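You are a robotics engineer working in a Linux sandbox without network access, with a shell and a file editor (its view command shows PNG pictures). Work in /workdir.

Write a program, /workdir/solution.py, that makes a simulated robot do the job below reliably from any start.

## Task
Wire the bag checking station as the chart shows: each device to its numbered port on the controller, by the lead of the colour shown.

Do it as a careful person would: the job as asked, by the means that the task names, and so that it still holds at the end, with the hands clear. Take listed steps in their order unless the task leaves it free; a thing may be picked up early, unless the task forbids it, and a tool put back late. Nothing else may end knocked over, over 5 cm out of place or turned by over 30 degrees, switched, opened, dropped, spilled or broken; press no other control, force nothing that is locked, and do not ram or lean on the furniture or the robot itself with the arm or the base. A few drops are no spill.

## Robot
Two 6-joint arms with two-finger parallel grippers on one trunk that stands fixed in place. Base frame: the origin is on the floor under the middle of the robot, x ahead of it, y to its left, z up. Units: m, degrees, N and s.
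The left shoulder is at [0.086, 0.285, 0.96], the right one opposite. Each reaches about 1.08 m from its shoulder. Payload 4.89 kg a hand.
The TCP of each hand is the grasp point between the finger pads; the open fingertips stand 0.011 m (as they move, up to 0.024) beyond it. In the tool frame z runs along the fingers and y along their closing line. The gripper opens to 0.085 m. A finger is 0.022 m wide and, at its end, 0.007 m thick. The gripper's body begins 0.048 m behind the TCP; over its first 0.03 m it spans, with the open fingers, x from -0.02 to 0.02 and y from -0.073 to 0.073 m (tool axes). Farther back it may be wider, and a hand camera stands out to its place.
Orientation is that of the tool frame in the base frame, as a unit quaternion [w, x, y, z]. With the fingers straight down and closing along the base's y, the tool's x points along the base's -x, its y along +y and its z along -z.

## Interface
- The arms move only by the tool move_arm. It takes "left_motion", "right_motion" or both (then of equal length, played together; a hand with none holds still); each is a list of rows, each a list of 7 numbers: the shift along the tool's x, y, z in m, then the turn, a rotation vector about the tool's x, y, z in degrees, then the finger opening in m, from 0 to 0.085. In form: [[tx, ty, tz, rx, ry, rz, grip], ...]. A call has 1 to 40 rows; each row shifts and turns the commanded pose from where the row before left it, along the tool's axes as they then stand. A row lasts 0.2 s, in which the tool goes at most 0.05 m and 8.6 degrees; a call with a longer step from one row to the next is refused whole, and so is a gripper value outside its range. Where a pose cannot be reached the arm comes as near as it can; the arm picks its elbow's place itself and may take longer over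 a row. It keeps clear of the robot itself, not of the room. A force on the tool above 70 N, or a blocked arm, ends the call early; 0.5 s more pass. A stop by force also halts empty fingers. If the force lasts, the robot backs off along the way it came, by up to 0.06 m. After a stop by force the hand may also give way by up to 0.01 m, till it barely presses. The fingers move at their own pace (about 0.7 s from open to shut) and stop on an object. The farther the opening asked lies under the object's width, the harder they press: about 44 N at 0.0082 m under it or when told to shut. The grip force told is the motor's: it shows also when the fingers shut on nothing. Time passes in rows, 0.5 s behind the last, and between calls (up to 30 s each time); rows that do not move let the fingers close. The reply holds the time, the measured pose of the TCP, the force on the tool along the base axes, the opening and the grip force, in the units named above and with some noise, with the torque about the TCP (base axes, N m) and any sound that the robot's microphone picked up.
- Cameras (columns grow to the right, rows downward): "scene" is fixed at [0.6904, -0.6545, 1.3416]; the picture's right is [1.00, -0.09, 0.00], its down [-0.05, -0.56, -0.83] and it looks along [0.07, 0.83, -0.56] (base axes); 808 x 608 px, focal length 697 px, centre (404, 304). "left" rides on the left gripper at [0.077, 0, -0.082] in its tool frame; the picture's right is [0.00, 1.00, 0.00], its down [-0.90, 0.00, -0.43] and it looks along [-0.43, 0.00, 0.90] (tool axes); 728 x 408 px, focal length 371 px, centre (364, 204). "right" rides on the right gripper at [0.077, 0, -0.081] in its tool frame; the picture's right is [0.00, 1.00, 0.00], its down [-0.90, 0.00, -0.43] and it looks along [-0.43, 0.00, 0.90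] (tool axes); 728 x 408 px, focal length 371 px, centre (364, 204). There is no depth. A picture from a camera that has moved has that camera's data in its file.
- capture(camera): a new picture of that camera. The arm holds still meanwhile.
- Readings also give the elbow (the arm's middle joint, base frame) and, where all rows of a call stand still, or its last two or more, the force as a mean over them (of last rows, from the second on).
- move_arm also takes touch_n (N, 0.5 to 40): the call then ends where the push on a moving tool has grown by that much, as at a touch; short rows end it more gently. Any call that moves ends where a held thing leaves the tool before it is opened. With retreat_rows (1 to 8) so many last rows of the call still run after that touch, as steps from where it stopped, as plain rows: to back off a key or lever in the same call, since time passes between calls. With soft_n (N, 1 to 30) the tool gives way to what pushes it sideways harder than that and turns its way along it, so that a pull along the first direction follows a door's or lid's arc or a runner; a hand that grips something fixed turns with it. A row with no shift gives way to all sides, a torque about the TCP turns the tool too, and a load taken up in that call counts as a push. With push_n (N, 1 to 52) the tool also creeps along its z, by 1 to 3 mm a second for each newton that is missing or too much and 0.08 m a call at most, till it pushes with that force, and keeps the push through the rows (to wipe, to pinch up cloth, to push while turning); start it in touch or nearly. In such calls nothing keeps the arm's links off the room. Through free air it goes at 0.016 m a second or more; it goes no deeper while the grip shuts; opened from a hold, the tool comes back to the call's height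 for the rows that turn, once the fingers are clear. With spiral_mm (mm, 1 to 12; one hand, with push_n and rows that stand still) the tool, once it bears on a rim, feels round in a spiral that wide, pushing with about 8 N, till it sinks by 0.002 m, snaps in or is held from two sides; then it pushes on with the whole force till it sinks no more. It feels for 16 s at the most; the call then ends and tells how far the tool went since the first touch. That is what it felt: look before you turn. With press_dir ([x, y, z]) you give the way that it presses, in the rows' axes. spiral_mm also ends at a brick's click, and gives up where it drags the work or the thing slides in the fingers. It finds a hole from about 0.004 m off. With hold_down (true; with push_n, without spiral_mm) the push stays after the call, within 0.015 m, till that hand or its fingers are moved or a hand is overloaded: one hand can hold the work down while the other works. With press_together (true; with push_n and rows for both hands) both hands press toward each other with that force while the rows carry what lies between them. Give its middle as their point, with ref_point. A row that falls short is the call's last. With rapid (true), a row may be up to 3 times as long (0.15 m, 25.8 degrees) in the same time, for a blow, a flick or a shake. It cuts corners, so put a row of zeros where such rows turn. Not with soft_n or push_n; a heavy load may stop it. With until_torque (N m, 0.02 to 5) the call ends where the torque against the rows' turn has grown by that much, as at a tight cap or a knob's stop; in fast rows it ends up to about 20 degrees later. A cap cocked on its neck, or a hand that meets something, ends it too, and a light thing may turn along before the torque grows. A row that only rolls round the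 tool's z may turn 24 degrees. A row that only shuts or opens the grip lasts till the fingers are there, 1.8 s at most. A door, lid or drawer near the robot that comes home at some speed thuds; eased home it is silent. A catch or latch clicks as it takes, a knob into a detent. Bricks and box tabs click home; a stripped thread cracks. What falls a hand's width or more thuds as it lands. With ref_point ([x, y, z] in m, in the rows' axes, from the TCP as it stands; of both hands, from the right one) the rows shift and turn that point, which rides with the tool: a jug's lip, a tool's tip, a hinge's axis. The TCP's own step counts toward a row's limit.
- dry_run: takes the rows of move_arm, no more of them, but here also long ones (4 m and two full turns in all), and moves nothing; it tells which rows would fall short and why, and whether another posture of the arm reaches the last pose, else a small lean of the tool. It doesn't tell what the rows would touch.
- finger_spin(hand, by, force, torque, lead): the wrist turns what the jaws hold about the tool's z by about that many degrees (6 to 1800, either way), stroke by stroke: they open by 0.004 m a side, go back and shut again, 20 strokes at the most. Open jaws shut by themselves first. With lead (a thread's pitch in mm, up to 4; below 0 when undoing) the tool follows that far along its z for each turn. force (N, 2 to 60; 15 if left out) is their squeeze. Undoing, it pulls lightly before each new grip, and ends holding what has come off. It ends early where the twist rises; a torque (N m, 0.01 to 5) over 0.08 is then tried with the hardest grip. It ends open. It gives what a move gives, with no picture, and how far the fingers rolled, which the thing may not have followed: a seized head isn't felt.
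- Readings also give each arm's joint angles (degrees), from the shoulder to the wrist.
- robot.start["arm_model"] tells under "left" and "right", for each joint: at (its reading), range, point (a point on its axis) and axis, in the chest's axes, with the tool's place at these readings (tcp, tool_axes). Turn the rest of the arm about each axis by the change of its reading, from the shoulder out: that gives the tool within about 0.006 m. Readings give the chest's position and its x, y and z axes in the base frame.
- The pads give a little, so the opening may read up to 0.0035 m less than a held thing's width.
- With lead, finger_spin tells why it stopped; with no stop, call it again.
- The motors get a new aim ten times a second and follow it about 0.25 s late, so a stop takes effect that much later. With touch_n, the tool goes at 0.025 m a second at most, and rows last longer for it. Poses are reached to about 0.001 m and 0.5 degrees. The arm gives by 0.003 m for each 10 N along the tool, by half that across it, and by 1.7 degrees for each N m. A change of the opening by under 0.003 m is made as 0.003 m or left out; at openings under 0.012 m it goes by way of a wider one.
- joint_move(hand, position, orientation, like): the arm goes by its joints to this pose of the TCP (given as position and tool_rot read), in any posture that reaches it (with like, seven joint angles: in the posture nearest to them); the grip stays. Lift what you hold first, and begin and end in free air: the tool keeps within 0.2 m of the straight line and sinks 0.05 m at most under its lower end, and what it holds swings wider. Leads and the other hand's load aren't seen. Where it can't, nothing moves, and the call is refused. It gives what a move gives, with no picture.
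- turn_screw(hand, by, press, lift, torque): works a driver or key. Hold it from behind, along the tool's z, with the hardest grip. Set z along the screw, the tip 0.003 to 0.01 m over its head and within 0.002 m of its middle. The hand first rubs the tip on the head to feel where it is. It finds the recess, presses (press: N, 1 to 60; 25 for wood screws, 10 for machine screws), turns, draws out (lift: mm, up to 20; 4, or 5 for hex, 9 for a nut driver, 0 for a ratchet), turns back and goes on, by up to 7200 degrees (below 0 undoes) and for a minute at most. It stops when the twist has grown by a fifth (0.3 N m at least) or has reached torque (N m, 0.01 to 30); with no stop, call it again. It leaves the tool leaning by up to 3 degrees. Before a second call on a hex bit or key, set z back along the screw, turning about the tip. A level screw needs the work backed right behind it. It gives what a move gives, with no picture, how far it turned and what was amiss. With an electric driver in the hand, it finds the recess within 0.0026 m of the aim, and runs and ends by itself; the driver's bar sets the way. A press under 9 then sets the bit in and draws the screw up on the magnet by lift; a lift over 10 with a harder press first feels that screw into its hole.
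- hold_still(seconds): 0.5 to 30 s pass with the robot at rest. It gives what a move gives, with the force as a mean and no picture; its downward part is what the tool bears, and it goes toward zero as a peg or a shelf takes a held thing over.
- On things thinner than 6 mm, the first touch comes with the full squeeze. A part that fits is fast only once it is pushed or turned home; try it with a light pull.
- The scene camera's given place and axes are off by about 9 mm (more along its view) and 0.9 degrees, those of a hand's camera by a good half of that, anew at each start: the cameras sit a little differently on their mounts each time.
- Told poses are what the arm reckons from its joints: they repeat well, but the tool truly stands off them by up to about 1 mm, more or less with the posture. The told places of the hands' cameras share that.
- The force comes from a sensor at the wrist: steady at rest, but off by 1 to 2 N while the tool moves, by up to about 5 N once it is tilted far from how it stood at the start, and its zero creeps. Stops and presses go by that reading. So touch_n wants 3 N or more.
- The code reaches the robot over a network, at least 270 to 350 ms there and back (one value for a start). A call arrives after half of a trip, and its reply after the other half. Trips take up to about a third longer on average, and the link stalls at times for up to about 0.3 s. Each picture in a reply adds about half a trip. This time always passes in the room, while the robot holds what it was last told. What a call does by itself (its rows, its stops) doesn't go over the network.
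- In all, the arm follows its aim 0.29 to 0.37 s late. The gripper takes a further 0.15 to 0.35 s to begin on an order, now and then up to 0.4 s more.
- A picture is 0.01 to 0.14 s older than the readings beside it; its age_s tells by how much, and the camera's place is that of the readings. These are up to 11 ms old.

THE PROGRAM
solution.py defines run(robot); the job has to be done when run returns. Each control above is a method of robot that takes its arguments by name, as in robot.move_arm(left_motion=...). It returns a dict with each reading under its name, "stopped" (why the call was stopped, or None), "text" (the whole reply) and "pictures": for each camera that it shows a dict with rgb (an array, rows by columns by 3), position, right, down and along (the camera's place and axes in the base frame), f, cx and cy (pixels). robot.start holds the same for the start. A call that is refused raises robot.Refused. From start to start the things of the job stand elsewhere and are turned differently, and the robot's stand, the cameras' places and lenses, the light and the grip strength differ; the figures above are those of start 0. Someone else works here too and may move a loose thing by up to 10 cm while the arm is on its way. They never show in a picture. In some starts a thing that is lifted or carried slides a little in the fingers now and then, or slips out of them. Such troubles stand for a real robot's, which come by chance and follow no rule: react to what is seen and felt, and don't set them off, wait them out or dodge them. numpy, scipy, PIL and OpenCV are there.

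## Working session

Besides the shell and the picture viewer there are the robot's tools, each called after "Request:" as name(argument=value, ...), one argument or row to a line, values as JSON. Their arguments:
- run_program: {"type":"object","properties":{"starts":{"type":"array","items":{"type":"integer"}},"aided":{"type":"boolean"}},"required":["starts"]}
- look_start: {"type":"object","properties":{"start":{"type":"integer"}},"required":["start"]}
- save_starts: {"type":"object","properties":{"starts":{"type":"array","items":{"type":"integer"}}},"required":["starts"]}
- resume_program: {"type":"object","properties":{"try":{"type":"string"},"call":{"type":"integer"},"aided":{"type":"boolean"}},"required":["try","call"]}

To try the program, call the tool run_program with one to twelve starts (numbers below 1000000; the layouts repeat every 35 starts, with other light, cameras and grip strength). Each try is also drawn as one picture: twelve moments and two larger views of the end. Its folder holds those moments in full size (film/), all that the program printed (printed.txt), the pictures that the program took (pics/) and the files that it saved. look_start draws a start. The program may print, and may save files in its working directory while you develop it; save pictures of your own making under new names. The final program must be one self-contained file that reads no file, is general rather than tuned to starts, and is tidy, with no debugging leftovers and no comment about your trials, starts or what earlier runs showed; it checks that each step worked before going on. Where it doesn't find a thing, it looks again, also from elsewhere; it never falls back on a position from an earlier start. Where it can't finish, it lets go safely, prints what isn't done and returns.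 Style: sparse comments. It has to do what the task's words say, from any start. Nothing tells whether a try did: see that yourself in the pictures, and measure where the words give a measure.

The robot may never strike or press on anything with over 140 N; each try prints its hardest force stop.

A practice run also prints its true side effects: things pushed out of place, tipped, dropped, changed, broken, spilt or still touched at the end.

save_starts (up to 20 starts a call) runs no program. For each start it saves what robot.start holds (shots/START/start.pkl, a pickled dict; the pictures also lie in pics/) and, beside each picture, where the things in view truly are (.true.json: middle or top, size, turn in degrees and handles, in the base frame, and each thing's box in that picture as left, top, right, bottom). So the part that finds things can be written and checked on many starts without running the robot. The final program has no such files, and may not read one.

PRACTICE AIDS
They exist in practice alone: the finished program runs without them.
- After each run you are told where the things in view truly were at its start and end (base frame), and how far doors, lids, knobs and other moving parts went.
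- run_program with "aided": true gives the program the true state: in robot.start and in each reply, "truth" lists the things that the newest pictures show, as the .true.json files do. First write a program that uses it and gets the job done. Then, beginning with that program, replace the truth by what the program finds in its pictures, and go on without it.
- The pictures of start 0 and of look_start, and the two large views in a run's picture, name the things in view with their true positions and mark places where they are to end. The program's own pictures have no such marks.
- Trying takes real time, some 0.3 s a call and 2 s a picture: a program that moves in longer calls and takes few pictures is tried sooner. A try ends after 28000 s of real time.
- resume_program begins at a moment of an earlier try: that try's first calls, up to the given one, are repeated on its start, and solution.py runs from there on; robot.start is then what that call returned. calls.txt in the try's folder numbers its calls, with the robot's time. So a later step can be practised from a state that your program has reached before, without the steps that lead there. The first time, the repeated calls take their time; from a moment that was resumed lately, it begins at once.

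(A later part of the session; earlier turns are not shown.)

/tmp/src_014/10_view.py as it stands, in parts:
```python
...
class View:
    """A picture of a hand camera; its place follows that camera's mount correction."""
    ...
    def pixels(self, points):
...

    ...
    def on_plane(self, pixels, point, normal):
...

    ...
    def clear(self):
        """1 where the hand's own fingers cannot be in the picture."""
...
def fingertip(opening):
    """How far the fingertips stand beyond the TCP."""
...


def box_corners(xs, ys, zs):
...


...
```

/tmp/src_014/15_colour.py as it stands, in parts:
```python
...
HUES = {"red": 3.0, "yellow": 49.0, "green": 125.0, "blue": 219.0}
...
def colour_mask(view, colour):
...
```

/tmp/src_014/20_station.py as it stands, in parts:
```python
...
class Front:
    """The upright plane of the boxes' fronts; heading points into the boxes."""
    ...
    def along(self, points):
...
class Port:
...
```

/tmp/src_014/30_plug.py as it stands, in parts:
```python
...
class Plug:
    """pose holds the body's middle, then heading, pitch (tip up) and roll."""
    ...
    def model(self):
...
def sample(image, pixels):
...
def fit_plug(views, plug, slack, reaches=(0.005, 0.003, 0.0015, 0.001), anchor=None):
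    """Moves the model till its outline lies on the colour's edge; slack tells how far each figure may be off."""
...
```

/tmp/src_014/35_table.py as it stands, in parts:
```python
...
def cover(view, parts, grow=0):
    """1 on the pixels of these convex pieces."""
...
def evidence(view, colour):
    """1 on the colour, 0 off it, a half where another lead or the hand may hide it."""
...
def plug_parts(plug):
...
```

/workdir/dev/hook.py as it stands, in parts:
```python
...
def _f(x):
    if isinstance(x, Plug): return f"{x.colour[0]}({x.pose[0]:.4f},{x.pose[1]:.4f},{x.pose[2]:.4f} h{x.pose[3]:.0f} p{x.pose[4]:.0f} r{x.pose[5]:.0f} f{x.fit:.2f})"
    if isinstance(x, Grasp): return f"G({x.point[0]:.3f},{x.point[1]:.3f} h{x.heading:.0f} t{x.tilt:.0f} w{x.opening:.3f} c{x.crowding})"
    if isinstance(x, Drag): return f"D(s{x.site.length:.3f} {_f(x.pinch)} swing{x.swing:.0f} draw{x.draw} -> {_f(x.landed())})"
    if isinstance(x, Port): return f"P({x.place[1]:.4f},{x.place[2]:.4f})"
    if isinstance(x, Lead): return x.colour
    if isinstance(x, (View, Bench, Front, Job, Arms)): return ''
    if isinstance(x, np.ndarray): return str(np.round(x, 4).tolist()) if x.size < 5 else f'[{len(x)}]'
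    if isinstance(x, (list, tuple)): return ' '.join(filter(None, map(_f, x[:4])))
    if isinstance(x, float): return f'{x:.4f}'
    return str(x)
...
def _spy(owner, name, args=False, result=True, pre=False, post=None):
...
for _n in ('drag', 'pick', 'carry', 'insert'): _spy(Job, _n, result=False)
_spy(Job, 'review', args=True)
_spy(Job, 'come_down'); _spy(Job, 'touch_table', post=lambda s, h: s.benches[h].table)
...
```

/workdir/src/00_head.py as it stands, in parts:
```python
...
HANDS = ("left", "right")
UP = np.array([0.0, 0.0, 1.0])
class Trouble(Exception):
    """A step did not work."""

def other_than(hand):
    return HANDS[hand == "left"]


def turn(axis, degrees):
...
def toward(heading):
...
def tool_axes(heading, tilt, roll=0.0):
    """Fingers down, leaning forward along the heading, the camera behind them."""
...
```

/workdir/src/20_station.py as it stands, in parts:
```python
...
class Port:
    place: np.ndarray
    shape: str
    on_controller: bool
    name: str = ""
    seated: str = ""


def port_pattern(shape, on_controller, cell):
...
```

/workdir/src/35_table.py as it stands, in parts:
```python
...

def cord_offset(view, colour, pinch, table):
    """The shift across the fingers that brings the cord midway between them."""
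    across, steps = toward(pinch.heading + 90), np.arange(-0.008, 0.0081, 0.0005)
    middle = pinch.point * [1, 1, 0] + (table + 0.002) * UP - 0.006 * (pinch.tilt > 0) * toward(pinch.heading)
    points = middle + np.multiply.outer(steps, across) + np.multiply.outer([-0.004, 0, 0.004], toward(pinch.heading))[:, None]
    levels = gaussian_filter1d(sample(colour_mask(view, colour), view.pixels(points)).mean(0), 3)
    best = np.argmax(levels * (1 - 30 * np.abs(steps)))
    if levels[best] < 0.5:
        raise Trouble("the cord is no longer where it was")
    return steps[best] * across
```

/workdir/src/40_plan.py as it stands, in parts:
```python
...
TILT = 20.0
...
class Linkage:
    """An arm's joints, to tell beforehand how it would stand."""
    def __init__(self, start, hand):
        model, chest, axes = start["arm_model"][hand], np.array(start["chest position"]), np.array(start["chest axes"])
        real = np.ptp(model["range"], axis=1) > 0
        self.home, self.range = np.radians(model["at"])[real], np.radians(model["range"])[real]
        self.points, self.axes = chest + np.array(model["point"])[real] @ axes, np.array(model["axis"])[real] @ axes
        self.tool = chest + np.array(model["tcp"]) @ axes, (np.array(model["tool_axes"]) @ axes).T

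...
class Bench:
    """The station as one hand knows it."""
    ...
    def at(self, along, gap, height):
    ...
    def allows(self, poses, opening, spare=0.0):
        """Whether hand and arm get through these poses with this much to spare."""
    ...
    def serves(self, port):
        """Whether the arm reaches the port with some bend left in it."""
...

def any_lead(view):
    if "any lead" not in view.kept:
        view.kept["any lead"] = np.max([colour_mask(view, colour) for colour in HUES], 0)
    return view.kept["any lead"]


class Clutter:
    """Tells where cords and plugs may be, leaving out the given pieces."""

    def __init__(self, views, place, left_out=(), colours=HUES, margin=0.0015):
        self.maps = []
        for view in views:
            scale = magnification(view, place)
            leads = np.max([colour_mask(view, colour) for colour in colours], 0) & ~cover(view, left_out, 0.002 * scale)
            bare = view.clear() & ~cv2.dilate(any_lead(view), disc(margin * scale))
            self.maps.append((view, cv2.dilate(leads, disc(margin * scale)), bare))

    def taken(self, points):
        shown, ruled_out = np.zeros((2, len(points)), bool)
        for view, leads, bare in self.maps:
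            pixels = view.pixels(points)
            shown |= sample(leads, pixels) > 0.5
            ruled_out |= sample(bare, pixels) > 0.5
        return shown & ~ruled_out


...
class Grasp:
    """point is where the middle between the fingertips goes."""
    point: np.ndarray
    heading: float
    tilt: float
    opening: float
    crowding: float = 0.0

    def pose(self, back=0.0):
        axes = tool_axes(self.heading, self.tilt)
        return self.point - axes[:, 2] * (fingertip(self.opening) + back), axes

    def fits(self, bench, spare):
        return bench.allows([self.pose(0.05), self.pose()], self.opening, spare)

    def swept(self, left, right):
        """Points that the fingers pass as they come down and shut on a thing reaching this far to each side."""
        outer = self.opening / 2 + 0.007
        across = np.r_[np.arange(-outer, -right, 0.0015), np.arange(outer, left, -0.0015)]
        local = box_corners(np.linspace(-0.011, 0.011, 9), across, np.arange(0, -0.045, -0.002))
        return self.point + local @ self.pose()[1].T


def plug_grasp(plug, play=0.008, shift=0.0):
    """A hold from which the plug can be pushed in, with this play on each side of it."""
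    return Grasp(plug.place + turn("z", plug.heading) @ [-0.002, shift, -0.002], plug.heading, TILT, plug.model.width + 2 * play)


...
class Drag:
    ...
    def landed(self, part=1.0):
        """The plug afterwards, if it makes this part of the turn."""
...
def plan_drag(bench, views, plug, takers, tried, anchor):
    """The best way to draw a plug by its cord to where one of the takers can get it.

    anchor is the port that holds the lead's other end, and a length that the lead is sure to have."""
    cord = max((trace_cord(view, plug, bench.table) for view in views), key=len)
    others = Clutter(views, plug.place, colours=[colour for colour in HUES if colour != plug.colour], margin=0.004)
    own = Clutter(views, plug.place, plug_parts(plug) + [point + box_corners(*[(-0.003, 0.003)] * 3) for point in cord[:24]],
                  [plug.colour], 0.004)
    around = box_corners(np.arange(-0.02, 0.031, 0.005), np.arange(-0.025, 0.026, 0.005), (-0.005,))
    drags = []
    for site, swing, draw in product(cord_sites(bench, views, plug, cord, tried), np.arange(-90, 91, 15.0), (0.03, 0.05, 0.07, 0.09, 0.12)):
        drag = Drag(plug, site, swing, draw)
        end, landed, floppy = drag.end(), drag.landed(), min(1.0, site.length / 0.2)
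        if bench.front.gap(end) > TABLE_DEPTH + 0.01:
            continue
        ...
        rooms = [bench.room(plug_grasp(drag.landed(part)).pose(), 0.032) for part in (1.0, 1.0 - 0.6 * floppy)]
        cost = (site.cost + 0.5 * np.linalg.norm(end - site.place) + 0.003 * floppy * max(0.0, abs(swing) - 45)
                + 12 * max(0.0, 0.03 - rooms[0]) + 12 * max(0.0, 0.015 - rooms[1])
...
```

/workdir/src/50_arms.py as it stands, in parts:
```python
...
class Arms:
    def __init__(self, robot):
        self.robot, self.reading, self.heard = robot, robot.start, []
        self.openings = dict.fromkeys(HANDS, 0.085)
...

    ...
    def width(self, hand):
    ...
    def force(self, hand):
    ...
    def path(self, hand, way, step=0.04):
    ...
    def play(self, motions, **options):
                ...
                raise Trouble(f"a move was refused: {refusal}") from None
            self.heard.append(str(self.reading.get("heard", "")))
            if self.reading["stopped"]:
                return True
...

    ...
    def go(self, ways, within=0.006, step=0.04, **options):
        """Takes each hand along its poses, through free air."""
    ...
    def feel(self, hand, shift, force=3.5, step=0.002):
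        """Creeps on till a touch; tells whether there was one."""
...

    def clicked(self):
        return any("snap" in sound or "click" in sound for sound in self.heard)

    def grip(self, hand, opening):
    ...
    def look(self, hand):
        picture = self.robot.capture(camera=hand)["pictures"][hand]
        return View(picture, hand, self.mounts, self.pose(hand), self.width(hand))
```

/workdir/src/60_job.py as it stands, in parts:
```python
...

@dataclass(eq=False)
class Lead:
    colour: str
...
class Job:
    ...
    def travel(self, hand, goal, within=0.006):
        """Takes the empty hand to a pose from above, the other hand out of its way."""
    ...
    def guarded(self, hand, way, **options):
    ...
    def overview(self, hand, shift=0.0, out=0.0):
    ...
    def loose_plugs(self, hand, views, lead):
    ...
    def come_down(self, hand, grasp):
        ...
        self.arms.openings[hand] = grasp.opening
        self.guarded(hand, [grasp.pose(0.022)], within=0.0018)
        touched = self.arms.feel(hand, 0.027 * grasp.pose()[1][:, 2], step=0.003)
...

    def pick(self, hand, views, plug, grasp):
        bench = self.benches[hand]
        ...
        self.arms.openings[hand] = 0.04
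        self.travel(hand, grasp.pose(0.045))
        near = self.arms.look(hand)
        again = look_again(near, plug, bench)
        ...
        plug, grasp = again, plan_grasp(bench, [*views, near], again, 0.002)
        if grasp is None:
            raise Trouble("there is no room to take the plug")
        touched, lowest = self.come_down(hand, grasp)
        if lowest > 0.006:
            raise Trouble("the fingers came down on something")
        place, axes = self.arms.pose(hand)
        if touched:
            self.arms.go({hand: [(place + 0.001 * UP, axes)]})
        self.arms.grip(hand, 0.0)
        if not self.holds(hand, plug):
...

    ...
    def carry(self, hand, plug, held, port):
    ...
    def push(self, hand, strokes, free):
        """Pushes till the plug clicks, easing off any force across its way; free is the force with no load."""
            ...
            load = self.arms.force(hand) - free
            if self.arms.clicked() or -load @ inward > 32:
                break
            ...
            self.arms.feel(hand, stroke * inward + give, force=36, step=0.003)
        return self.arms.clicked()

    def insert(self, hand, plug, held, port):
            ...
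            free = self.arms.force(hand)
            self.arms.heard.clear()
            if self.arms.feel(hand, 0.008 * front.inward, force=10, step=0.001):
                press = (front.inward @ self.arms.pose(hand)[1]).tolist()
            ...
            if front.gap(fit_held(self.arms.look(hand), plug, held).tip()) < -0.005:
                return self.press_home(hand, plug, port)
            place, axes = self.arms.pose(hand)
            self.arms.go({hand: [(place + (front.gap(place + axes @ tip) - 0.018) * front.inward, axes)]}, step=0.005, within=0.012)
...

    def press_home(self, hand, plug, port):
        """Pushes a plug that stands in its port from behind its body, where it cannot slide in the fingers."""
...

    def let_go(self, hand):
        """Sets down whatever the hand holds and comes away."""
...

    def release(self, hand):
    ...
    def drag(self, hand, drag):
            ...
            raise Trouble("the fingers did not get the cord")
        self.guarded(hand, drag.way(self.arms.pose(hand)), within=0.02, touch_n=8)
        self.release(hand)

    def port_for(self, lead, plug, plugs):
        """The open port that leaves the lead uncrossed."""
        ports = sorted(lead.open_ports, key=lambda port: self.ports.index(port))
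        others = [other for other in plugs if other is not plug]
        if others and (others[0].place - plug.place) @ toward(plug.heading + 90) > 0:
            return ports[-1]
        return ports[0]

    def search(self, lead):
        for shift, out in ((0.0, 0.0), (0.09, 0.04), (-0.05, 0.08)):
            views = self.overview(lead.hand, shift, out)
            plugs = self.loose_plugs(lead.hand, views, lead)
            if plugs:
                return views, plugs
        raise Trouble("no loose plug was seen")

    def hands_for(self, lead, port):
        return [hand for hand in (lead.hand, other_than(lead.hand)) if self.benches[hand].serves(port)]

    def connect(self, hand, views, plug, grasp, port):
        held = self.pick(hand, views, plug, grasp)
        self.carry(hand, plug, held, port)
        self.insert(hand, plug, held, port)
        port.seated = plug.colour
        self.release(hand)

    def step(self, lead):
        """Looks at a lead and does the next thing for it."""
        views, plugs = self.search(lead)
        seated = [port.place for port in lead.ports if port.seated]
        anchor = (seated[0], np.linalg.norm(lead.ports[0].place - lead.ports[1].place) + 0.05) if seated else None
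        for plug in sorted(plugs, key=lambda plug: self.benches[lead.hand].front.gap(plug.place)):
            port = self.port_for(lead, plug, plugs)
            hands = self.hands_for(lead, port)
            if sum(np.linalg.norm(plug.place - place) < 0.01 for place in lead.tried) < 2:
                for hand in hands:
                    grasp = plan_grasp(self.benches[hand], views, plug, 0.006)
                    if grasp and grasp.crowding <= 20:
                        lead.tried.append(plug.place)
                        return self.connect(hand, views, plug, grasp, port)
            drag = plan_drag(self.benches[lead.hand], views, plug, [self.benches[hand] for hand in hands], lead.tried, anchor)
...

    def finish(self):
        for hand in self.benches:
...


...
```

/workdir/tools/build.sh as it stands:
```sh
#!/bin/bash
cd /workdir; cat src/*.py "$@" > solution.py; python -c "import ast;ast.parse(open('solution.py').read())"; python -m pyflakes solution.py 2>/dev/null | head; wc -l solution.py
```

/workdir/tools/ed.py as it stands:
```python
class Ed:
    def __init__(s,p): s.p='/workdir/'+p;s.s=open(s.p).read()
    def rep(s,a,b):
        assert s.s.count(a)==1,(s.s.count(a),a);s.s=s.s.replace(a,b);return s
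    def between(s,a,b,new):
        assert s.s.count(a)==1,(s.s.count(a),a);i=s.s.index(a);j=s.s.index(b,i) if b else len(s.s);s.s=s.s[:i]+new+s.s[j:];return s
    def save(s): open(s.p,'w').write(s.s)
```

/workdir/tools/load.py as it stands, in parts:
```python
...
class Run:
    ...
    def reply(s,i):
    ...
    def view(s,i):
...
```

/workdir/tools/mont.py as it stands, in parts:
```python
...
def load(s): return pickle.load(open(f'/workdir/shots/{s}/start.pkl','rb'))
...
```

```bash
cd /workdir; cp -r src /tmp/src_016; python - <<'E'
import sys; sys.path.insert(0,'tools')
from ed import Ed
e=Ed('src/50_arms.py')
e.rep('self.robot, self.reading, self.heard = robot, robot.start, []','self.robot, self.reading, self.heard = robot, robot.start, set()')
e.rep('''            self.heard.append(str(self.reading.get("heard", "")))
''','''            self.listen(self.reading)
''')
e.rep('''    def clicked(self):
        return any("snap" in sound or "click" in sound for sound in self.heard)
''','''    def listen(self, reply):
        """A plug snaps as it goes home and pops as it comes out."""
        self.heard |= {sound for sound in ("snap", "pop") if sound in str(reply.get("heard"))}
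''')
e.rep('''        picture = self.robot.capture(camera=hand)["pictures"][hand]
        return View(picture, hand,''','''        reply = self.robot.capture(camera=hand)
        self.listen(reply)
        return View(reply["pictures"][hand], hand,''')
e.save()

e=Ed('src/00_head.py')
e.rep('''def other_than''','''class DeadEnd(Trouble):
    """The same step would not work a second time."""


def other_than''').save()

e=Ed('src/20_station.py')
e.rep('''    name: str = ""
    seated: str = ""
''','''    seated: str = ""
    used: bool = False
''').save()

e=Ed('src/35_table.py')
e.rep('''def cord_offset''','''def plug_in_port(view, seat):
    """The plug where it shows in its port, home or part way out."""
    guesses = [Plug(seat.colour, seat.shape, np.r_[seat.points([-out, 0, 0]), seat.pose[3:]]) for out in (0.0, 0.006)]
    return max((fit_plug([view], guess, [0.004, 0.002, 0.0003, 5, 2, 2]) for guess in guesses), key=lambda found: found.fit)


def cord_offset''').save()

e=Ed('src/40_plan.py')
e.rep('''    """point is where the middle between the fingertips goes."""''','''    """point is where the middle between the fingertips goes; they come down this far (comb) ahead of it."""''')
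e.rep('''    crowding: float = 0.0

    def pose(self, back=0.0):
        axes = tool_axes(self.heading, self.tilt)
        return self.point - axes[:, 2] * (fingertip(self.opening) + back), axes

    def fits(self, bench, spare):
        return bench.allows([self.pose(0.05), self.pose()], self.opening, spare)
''','''    comb: float = 0.0
    crowding: float = 0.0

    def pose(self, back=0.0):
        axes = tool_axes(self.heading, self.tilt)
        return self.point + self.comb * toward(self.heading) - axes[:, 2] * (fingertip(self.opening) + back), axes

    def fits(self, bench, spare):
        place, axes = self.pose()
        return bench.allows([self.pose(0.05), (place, axes), (place - self.comb * toward(self.heading), axes)], self.opening, spare)
''')
e.rep('''        return self.point + local @ self.pose()[1].T''','''        return self.point + self.comb * toward(self.heading) + local @ self.pose()[1].T''')
e.between('def plug_grasp','@dataclass\nclass Site','''def plug_grasp(plug, play=0.008, shift=0.0, comb=0.0):
    """A hold from which the plug can be pushed in, with this play on each side of it."""
    point = plug.place + turn("z", plug.heading) @ [-0.002, shift, -0.002]
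    return Grasp(point, plug.heading, TILT, plug.model.width + 2 * play, comb)


def plan_grasp(bench, views, plug, spare):
    """The least crowded way to take the plug, if there is room for one; a cord across it is combed back."""
    clutter, half = Clutter(views, plug.place, plug_parts(plug)[:2]), plug.model.width / 2
    over = box_corners(np.arange(-0.012, 0.027, 0.002), (-0.002, 0.002), (0.006, 0.009, 0.012))
    ways = [(0.008, 0, 0), (0.006, 0, 0), (0.006, 0.003, 0), (0.006, -0.003, 0), (0.004, 0, 0), (0.004, 0.0015, 0), (0.004, -0.0015, 0)]
    grasps = []
    for play, shift, comb in ways + [(0.005, 0, comb) for comb in (0.012, 0.022, 0.032, 0.045, 0.06)]:
        grasp = plug_grasp(plug, play, shift, comb)
        if grasp.fits(bench, spare):
            passed = [grasp.swept(half - shift + 0.002, half + shift + 0.002), plug.points(over[over[:, 0] > comb - 0.013])]
            grasp.crowding = clutter.taken(np.vstack(passed)).sum() + 12 * (comb > 0)
            grasps.append(grasp)
    return min(grasps, key=lambda grasp: max(grasp.crowding, 3), default=None)


def trace_cord(view, views, plug, table):
    """Points along the plug's cord in one view, 5 mm apart; at a fork it keeps to what lies on the table."""
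    maps = {each: cv2.GaussianBlur(evidence(each, plug.colour), (0, 0), 1.0) for each in views}
    start = view.pixels(plug.points([-plug.model.length / 2 - 0.011, 0, 0]))
    points, heading, unseen = [view.on_plane(start, UP * (table + 0.002), UP)], plug.heading + 180, 0
    bends = np.arange(-48.0, 49.0, 4.0)
    ways = np.array([toward(bend) for bend in bends])
    while len(points) < 160 and unseen < 5:
        ahead = points[-1] + np.multiply.outer([0.003, 0.005, 0.007, 0.009, 0.012], ways @ turn("z", heading).T)
        levels = {each: sample(maps[each], each.pixels(ahead)) for each in views}
        lying = 0.6 * levels[view] + 0.4 * np.min(list(levels.values()), 0)
        best = np.argmax(gaussian_filter1d(lying.mean(0), 1.5) - 0.15 * (bends / 48) ** 2)
        if levels[view][:, best].mean() < -0.2:
            break
        unseen = unseen + 1 if levels[view][1, best] < 0.1 else 0
        heading += bends[best]
        points.append(ahead[1, best])
    return np.array(points[:len(points) - unseen])


''')
e.rep('trace_cord(view, plug, bench.table) for','trace_cord(view, views, plug, bench.table) for')
e.rep('''    around = box_corners(np.arange(-0.02, 0.031, 0.005), np.arange(-0.025, 0.026, 0.005), (-0.005,))
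''','''    wired = Clutter(views, plug.place, colours={port.seated for port in bench.ports} - {"", plug.colour}, margin=0.003)
    around = box_corners(np.arange(-0.02, 0.031, 0.005), np.arange(-0.025, 0.026, 0.005), (-0.005,))
''')
e.rep('''        cost = (site.cost + 0.5 *''','''        passed = [cord[:round(site.length / 0.005)], np.linspace(plug.place, landed.place, 25), np.linspace(site.place, end, 25)]
        snags = sum(wired.taken(np.vstack([line, line + 0.008 * UP])).any() for line in passed)
        cost = (site.cost + 0.3 * snags + 0.5 *''')
e.rep('''            leads = np.max([colour_mask(view, colour) for colour in colours], 0) & ~cover(view, left_out, 0.002 * scale)
''','''            leads = any_lead(view, colours) & ~cover(view, left_out, 0.002 * scale)
''')
e.between('def any_lead','class Clutter','''def any_lead(view, colours=HUES):
    return np.max([colour_mask(view, colour) * (colour in colours) for colour in HUES], 0)


''')
e.save()

e=Ed('src/60_job.py')
e.rep('''        self.travel(hand, grasp.pose(0.045))
        near''','''        self.travel(hand, plug_grasp(plug).pose(0.045))
        near''')
e.rep('''    def pick(self, hand, views, plug, grasp):''','''    def pick(self, hand, views, plug):''')
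e.rep('''        if grasp is None:
            raise Trouble("there is no room to take the plug")
''','''        if grasp is None:
            raise Trouble("there is no room to take the plug")
        self.guarded(hand, [grasp.pose(0.045)] * (grasp.comb > 0))
''') if False else None
e.rep('''        self.guarded(hand, [grasp.pose(0.022)], within=0.0018)''','''        self.guarded(hand, [grasp.pose(0.045)] * (grasp.comb > 0) + [grasp.pose(0.022)], within=0.0018)''')
e.rep('''        if touched:
            self.arms.go({hand: [(place + 0.001 * UP, axes)]})
''','''        if touched or grasp.comb:
            self.arms.go({hand: [(place + 0.001 * UP, axes)]})
        if grasp.comb and self.arms.feel(hand, -grasp.comb * toward(grasp.heading), force=5, step=0.005):
            raise Trouble("the cord across the plug does not give way")
''')
e.rep('''            if self.arms.clicked() or -load @ inward > 32:''','''            if "snap" in self.arms.heard or -load @ inward > 32:''')
e.rep('''        return self.arms.clicked()
''','''        return "snap" in self.arms.heard
''')
e.rep('''            self.arms.heard.clear()
''','''            self.arms.heard.discard("snap")
''')
e.between('    def press_home','    def let_go','''    def behind(self, hand, plug, port):
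        """A hold on the boot of a plug that stands in its port."""
        front = self.benches[hand].front
        point = front.at(front.along(port.place), port.place[2] - 0.004) - (plug.model.length + 0.021) * front.inward
        return Grasp(point, front.heading, TILT, plug.model.width + 0.01)

    def press_home(self, hand, plug, port):
        """Pushes a plug from behind its body, where it cannot slide in the fingers."""
        behind = self.behind(hand, plug, port)
        self.arms.grip(hand, behind.opening)
        self.arms.go({hand: [behind.pose()]}, within=0.002, step=0.01)
        self.arms.grip(hand, 0.0)
        if not 0.002 < self.arms.width(hand) < 0.009:
            raise Trouble("the plug did not stay in its port")
        self.arms.heard.discard("snap")
        self.push(hand, (0.005, *[0.003] * 7), self.arms.force(hand))

''')
e.rep('''                return self.press_home(hand, plug, port)
''','''                return self.press_home(hand, plug, port)
''')
e.rep('within=0.02, touch_n=8)','within=0.02, touch_n=5.5)')
e.between('    def port_for','    def finish','''    def port_for(self, lead, plug, plugs):
        """The open port that leaves the lead uncrossed, and how far it takes the plug from its twin."""
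        ports = sorted(lead.open_ports, key=self.ports.index)
        twin = next((other for other in plugs if other is not plug), None)
        if twin is None:
            return ports[0], 0.0
        side = np.sign((twin.place - plug.place) @ (toward(plug.heading + 90) + toward(twin.heading + 90)))
        port = ports[-1] if side > 0 else ports[0]
        return port, side * (port.place - twin.place) @ self.benches[lead.hand].front.rightward

    def search(self, lead):
        for shift, out in ((0.0, 0.0), (0.09, 0.04), (-0.05, 0.08)):
            views = self.overview(lead.hand, shift, out)
            plugs = self.loose_plugs(lead.hand, views, lead)
            if plugs:
                return views, sorted(plugs, key=lambda plug: self.benches[lead.hand].front.gap(plug.place))
        raise DeadEnd("no loose plug was seen")

    def hands_for(self, lead, port):
        return [hand for hand in (lead.hand, other_than(lead.hand)) if self.benches[hand].serves(port)]

    def taker(self, lead, views, plug, port):
        """The hand that can take the plug as it lies and bring it to the port."""
        if sum(np.linalg.norm(plug.place - place) < 0.01 for place in lead.tried) < 2:
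            for hand in self.hands_for(lead, port):
                grasp = plan_grasp(self.benches[hand], views, plug, 0.006)
                if grasp and grasp.crowding <= 20:
                    return hand
        return None

    def connect(self, hand, views, plug, port):
        held = self.pick(hand, views, plug)
        self.carry(hand, plug, held, port)
        port.used = True
        self.insert(hand, plug, held, port)
        port.seated = plug.colour
        self.release(hand)

    def step(self, lead):
        """Looks at a lead and does the next thing for it; a plug near the boxes is drawn out before its twin is fixed."""
        views, plugs = self.search(lead)
        seated = [port.place for port in lead.ports if port.seated]
        anchor = (seated[0], np.linalg.norm(lead.ports[0].place - lead.ports[1].place) + 0.05) if seated else None
        ready = []
        for plug in plugs:
            port, parting = self.port_for(lead, plug, plugs)
            hand = self.taker(lead, views, plug, port)
            if hand:
                ready.append((parting, hand, plug, port))
            elif not ready:
                takers = [self.benches[hand] for hand in self.hands_for(lead, port)]
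                drag = plan_drag(self.benches[lead.hand], views, plug, takers, lead.tried, anchor)
                if drag:
                    lead.tried.append(drag.site.place)
                    return self.drag(lead.hand, drag)
        if not ready:
            raise DeadEnd("no way to take a plug was found")
        _, hand, plug, port = max(ready, key=lambda option: option[0])
        lead.tried.append(plug.place)
        self.connect(hand, views, plug, port)

    # -------- all of them

    def stands_out(self, hand, seat):
        """How far a plug stands out of its port; None where it is not there."""
        bench, self.arms.openings[hand] = self.benches[hand], 0.085
        for aside, gap, tilt in ((0.0, 0.06, 10), (0.04, 0.05, 0), (-0.04, 0.08, 20)):
            place = bench.at(bench.front.along(seat.place) + aside, gap, 0.15)
            self.travel(hand, (place, tool_axes(bench.front.heading, tilt)), within=0.02)
            found = plug_in_port(self.arms.look(hand), seat)
            if found.fit > 0.6:
                return bench.front.gap(found.place) - bench.front.gap(seat.place)
        return None

    def review(self, lead, port):
        """Looks whether the plug is right home, and presses it there if it stands out."""
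        hand = self.hands_for(lead, port)[0]
        seat = self.benches[hand].seat(port, lead.colour)
        for _ in range(3):
            out = self.stands_out(hand, seat)
            port.seated = "" if out is None else lead.colour
            if out is None or out < 0.0012:
                return
            behind = self.behind(hand, seat, port)
            self.arms.openings[hand] = behind.opening
            self.travel(hand, behind.pose(0.04))
            self.press_home(hand, seat, port)
            self.release(hand)

    def wire(self):
        def turn_of(lead):
            gaps = [self.benches[lead.hand].front.gap(plug.place) for plug in self.loose_plugs(lead.hand, self.seen[lead.hand], lead)]
            return min(gaps, default=1.0) + 0.2 * np.linalg.norm(lead.ports[0].place - lead.ports[1].place)

        order = sorted(self.leads, key=turn_of)
        for _ in range(5):
            for lead in order:
                for _ in range(8):
                    if not lead.open_ports or "pop" in self.arms.heard or not self.attempt(self.step, lead):
                        break
            self.arms.heard.clear()
            for port, lead in product(self.ports, order):
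                if port.used and port in lead.ports:
                    self.attempt(self.review, lead, port)
            if not any(lead.open_ports for lead in order):
                return

    def attempt(self, action, lead, *more):
        """Tells whether it makes sense to go on with this lead."""
        try:
            action(lead, *more)
        except Trouble as trouble:
            print(f"{lead.colour} lead: {trouble}")
            for hand in HANDS:
                with suppress(Trouble):
                    self.let_go(hand)
            return not isinstance(trouble, DeadEnd)
        return True

''')
e.save()

e=Ed('dev/hook.py')
e.rep("w{x.opening:.3f} c{x.crowding})","w{x.opening:.3f} m{x.comb} c{x.crowding})")
e.rep("_spy(Job, 'review', args=True)","_spy(Job, 'review', result=False); _spy(Job, 'stands_out', args=True); _spy(_G, 'plug_in_port')")
e.save()
E
cat > dev/e10.py <<'E'

def run(robot):
    job = Job(robot); A = job.arms
    M, B, P = STATE
    A.mounts.update({h: np.array(m) for h, m in M.items()}); job.ports += [Port(np.array(p[0]), *p[1:]) for p in P]
    job.benches = {h: Bench(Front(np.array(b[0]), b[1]), b[2], job.ports, job.linkages[h]) for h, b in B.items()}
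    hand = min(HANDS, key=lambda h: A.pose(h)[0][2]); A.openings[hand] = 0.0
    port = min(job.ports, key=lambda p: abs(p.place[1] - A.pose(hand)[0][1]))
    x0 = A.pose(hand)[0][0]; X = np.array([1.0, 0, 0])
    while A.pose(hand)[0][0] > x0 - 0.002:
        A.play({hand: [np.r_[-0.0015 * X @ A.pose(hand)[1], 0, 0, 0, 0].tolist(), [0.0] * 7, [0.0] * 7]})
    print('out', x0 - A.pose(hand)[0][0], A.heard)
    job.release(hand)
    lead = Lead('green' if hand == 'right' else 'red', 4, [port, port], hand, [])
    job.review(lead, port)
    print(port.seated, A.heard)
E
python - <<'E'
import pickle,numpy as np
M,B,P=pickle.load(open('/workdir/runs/016_start1/state.pkl','rb'))
l=lambda x: x.tolist() if isinstance(x,(np.ndarray,np.generic)) else x
s=({h:l(m) for h,m in M.items()},{h:[l(x) for x in b] for h,b in B.items()},[[l(x) for x in p] for p in P])
open('/workdir/dev/st.py','w').write('\nSTATE='+repr(s)+'\n')
log=pickle.load(open('/workdir/runs/016_start1/log.pkl','rb'))
open('/workdir/dev/st.py','a').write('ARM='+repr({k:log[0][2][k] for k in ('arm_model','chest position','chest axes')})+'\n_L=Linkage.__init__\nLinkage.__init__=lambda s,st,h:_L(s,ARM,h)\n')
E
tools/build.sh dev/st.py dev/e10.py dev/hook.py
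```

```text
1681 solution.py
```

Request:
resume_program(
  try="016_start1",
  call=76,
)

```text
start 1: the program ran to its end; ended at 184 s after 24 calls; force stops 0; side effects: none; picture: runs/019_start1/film.png
truly, at the start (base frame, m): blue lead middle [0.627, 0.333, 0.743]; blue plug middle [0.634, 0.196, 0.747], turned -167.0 degrees; blue plug middle [0.681, 0.207, 0.747], turned -167.0 degrees; yellow lead middle [0.671, -0.067, 0.743]; yellow plug middle [0.662, 0.098, 0.747], turned -5.0 degrees; yellow plug middle [0.709, 0.094, 0.747], turned -5.0 degrees; red lead middle [0.717, 0.294, 0.743]; red plug middle [0.758, 0.134, 0.747], turned -157.0 degrees; red plug middle [0.803, 0.153, 0.747], turned -157.0 degrees; green lead middle [0.849, -0.069, 0.743]; green plug middle [0.806, 0.057, 0.747], turned 16.0 degrees; green plug middle [0.852, 0.07, 0.747], turned 16.0 degrees
truly, at the end (base frame, m): blue lead middle [0.627, 0.333, 0.743]; blue plug middle [0.634, 0.196, 0.747], turned -167.0 degrees; blue plug middle [0.681, 0.207, 0.747], turned -167.0 degrees; yellow lead middle [0.671, -0.066, 0.743]; yellow plug middle [0.662, 0.098, 0.747], turned -5.0 degrees; yellow plug middle [0.71, 0.094, 0.747], turned -5.0 degrees; red lead middle [0.717, 0.294, 0.743]; red plug middle [0.758, 0.134, 0.747], turned -157.0 degrees; red plug middle [0.803, 0.153, 0.747], turned -157.0 degrees; green lead middle [0.72, -0.124, 0.753]; green plug middle [0.769, -0.005, 0.747], turned -39.0 degrees; green plug middle [0.873, -0.095, 0.778], turned -90.0 degrees; wiring chart middle [1.135, 0.014, 0.873], turned -92.0 degrees
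out 0.0022999999999999687 set()
green set()
```

Request:
resume_program(
  try="016_start1",
  call=118,
)

```text
start 1: the program ran to its end; ended at 275 s after 22 calls; force stops 0; side effects: none; picture: runs/020_start1/film.png
truly, at the start (base frame, m): blue lead middle [0.627, 0.333, 0.743]; blue plug middle [0.634, 0.196, 0.747], turned -167.0 degrees; blue plug middle [0.681, 0.207, 0.747], turned -167.0 degrees; yellow lead middle [0.671, -0.067, 0.743]; yellow plug middle [0.662, 0.098, 0.747], turned -5.0 degrees; yellow plug middle [0.709, 0.094, 0.747], turned -5.0 degrees; red lead middle [0.717, 0.294, 0.743]; red plug middle [0.758, 0.134, 0.747], turned -157.0 degrees; red plug middle [0.803, 0.153, 0.747], turned -157.0 degrees; green lead middle [0.849, -0.069, 0.743]; green plug middle [0.806, 0.057, 0.747], turned 16.0 degrees; green plug middle [0.852, 0.07, 0.747], turned 16.0 degrees
truly, at the end (base frame, m): blue lead middle [0.591, 0.322, 0.738]; blue plug middle [0.678, 0.215, 0.747], turned -150.0 degrees; yellow lead middle [0.668, -0.066, 0.743]; yellow plug middle [0.662, 0.098, 0.747], turned -5.0 degrees; yellow plug middle [0.71, 0.094, 0.747], turned -5.0 degrees; red lead middle [0.676, 0.408, 0.749]; red plug middle [0.735, 0.219, 0.747], turned -150.0 degrees; red plug middle [0.871, 0.455, 0.778], turned -90.0 degrees; green lead middle [0.741, -0.023, 0.762]; green plug middle [0.872, 0.035, 0.779], turned -90.0 degrees; green plug middle [0.872, -0.095, 0.778], turned -90.0 degrees; cracked wheel middle [0.771, -0.64, 0.824], turned -90.0 degrees
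out 0.0025000000000000577 set()
red set()
```

```bash
cd /workdir; for r in $(ls runs | tail -2); do cut -c1-170 runs/$r/trace.txt; done
```

```text
  7   grip right 0.0280 -> None (0.0277, 0.0)
 10   plug_in_port  -> g(0.8683,-0.0948,0.7774 h0 p-1 r-0 f0.99) 
 10   stands_out right g(0.8698,-0.0946,0.7775 h0 p0 r0 f0.00) -> 0.0015 
 12 PRESS_HOME right g(0.8698,-0.0946,0.7775 h0 p0 r0 f0.00) P(-0.0946,0.7775)
 13   grip right 0.0260 -> None (0.0255, 0.0)
 15   grip right 0.0000 -> None (0.003, 39.4)
 16   feel  -> False [ 0.8284 -0.0936  0.7959] F[-9.1, 0.2, -0.4]
 17   feel  -> False [ 0.8293 -0.094   0.7948] F[-16.1, -1.2, -0.5]
 18   feel  -> False [ 0.8297 -0.0938  0.7945] F[-25.5, -3.0, 0.1]
 19   feel  -> False [ 0.8298 -0.0942  0.7949] F[-32.9, -2.1, -0.3]
 20   feel  -> False [ 0.8301 -0.0939  0.7946] F[-40.7, -3.7, 0.5]
 21   grip right 0.0150 -> None (0.0148, 0.1)
 24   plug_in_port  -> g(0.8700,-0.0947,0.7774 h0 p-1 r0 f0.98) 
 24   stands_out right g(0.8698,-0.0946,0.7775 h0 p0 r0 f0.00) -> -0.0001 
 24 END t None cpu 0.5
  7   grip left 0.0261 -> None (0.0262, 0.1)
 10   plug_in_port  -> r(0.8701,0.4561,0.7766 h0 p-1 r0 f0.98) 
 10   stands_out left r(0.8717,0.4563,0.7767 h0 p0 r0 f0.00) -> 0.0017 
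 11 PRESS_HOME left r(0.8717,0.4563,0.7767 h0 p0 r0 f0.00) P(0.4563,0.7767)
 12   grip left 0.0240 -> None (0.0239, 0.0)
 14   grip left 0.0000 -> None (0.0061, 41.1)
 15   feel  -> False [0.8311 0.4562 0.7952] F[-11.6, -0.5, 0.7]
 16   feel  -> False [0.8314 0.4559 0.7951] F[-20.4, -1.5, 1.7]
 17   feel  -> False [0.8315 0.4556 0.7951] F[-26.8, -1.3, 2.1]
 18   feel  -> False [0.8318 0.4555 0.7952] F[-38.1, -1.5, 2.6]
 19   grip left 0.0181 -> None (0.0179, 0.1)
 22   plug_in_port  -> r(0.8718,0.4561,0.7766 h0 p-1 r0 f0.98) 
 22   stands_out left r(0.8717,0.4563,0.7767 h0 p0 r0 f0.00) -> -0.0001 
 22 END t None cpu 0.5
```

```bash
cd /workdir; tools/build.sh dev/hook.py
```

```text
1660 solution.py
```

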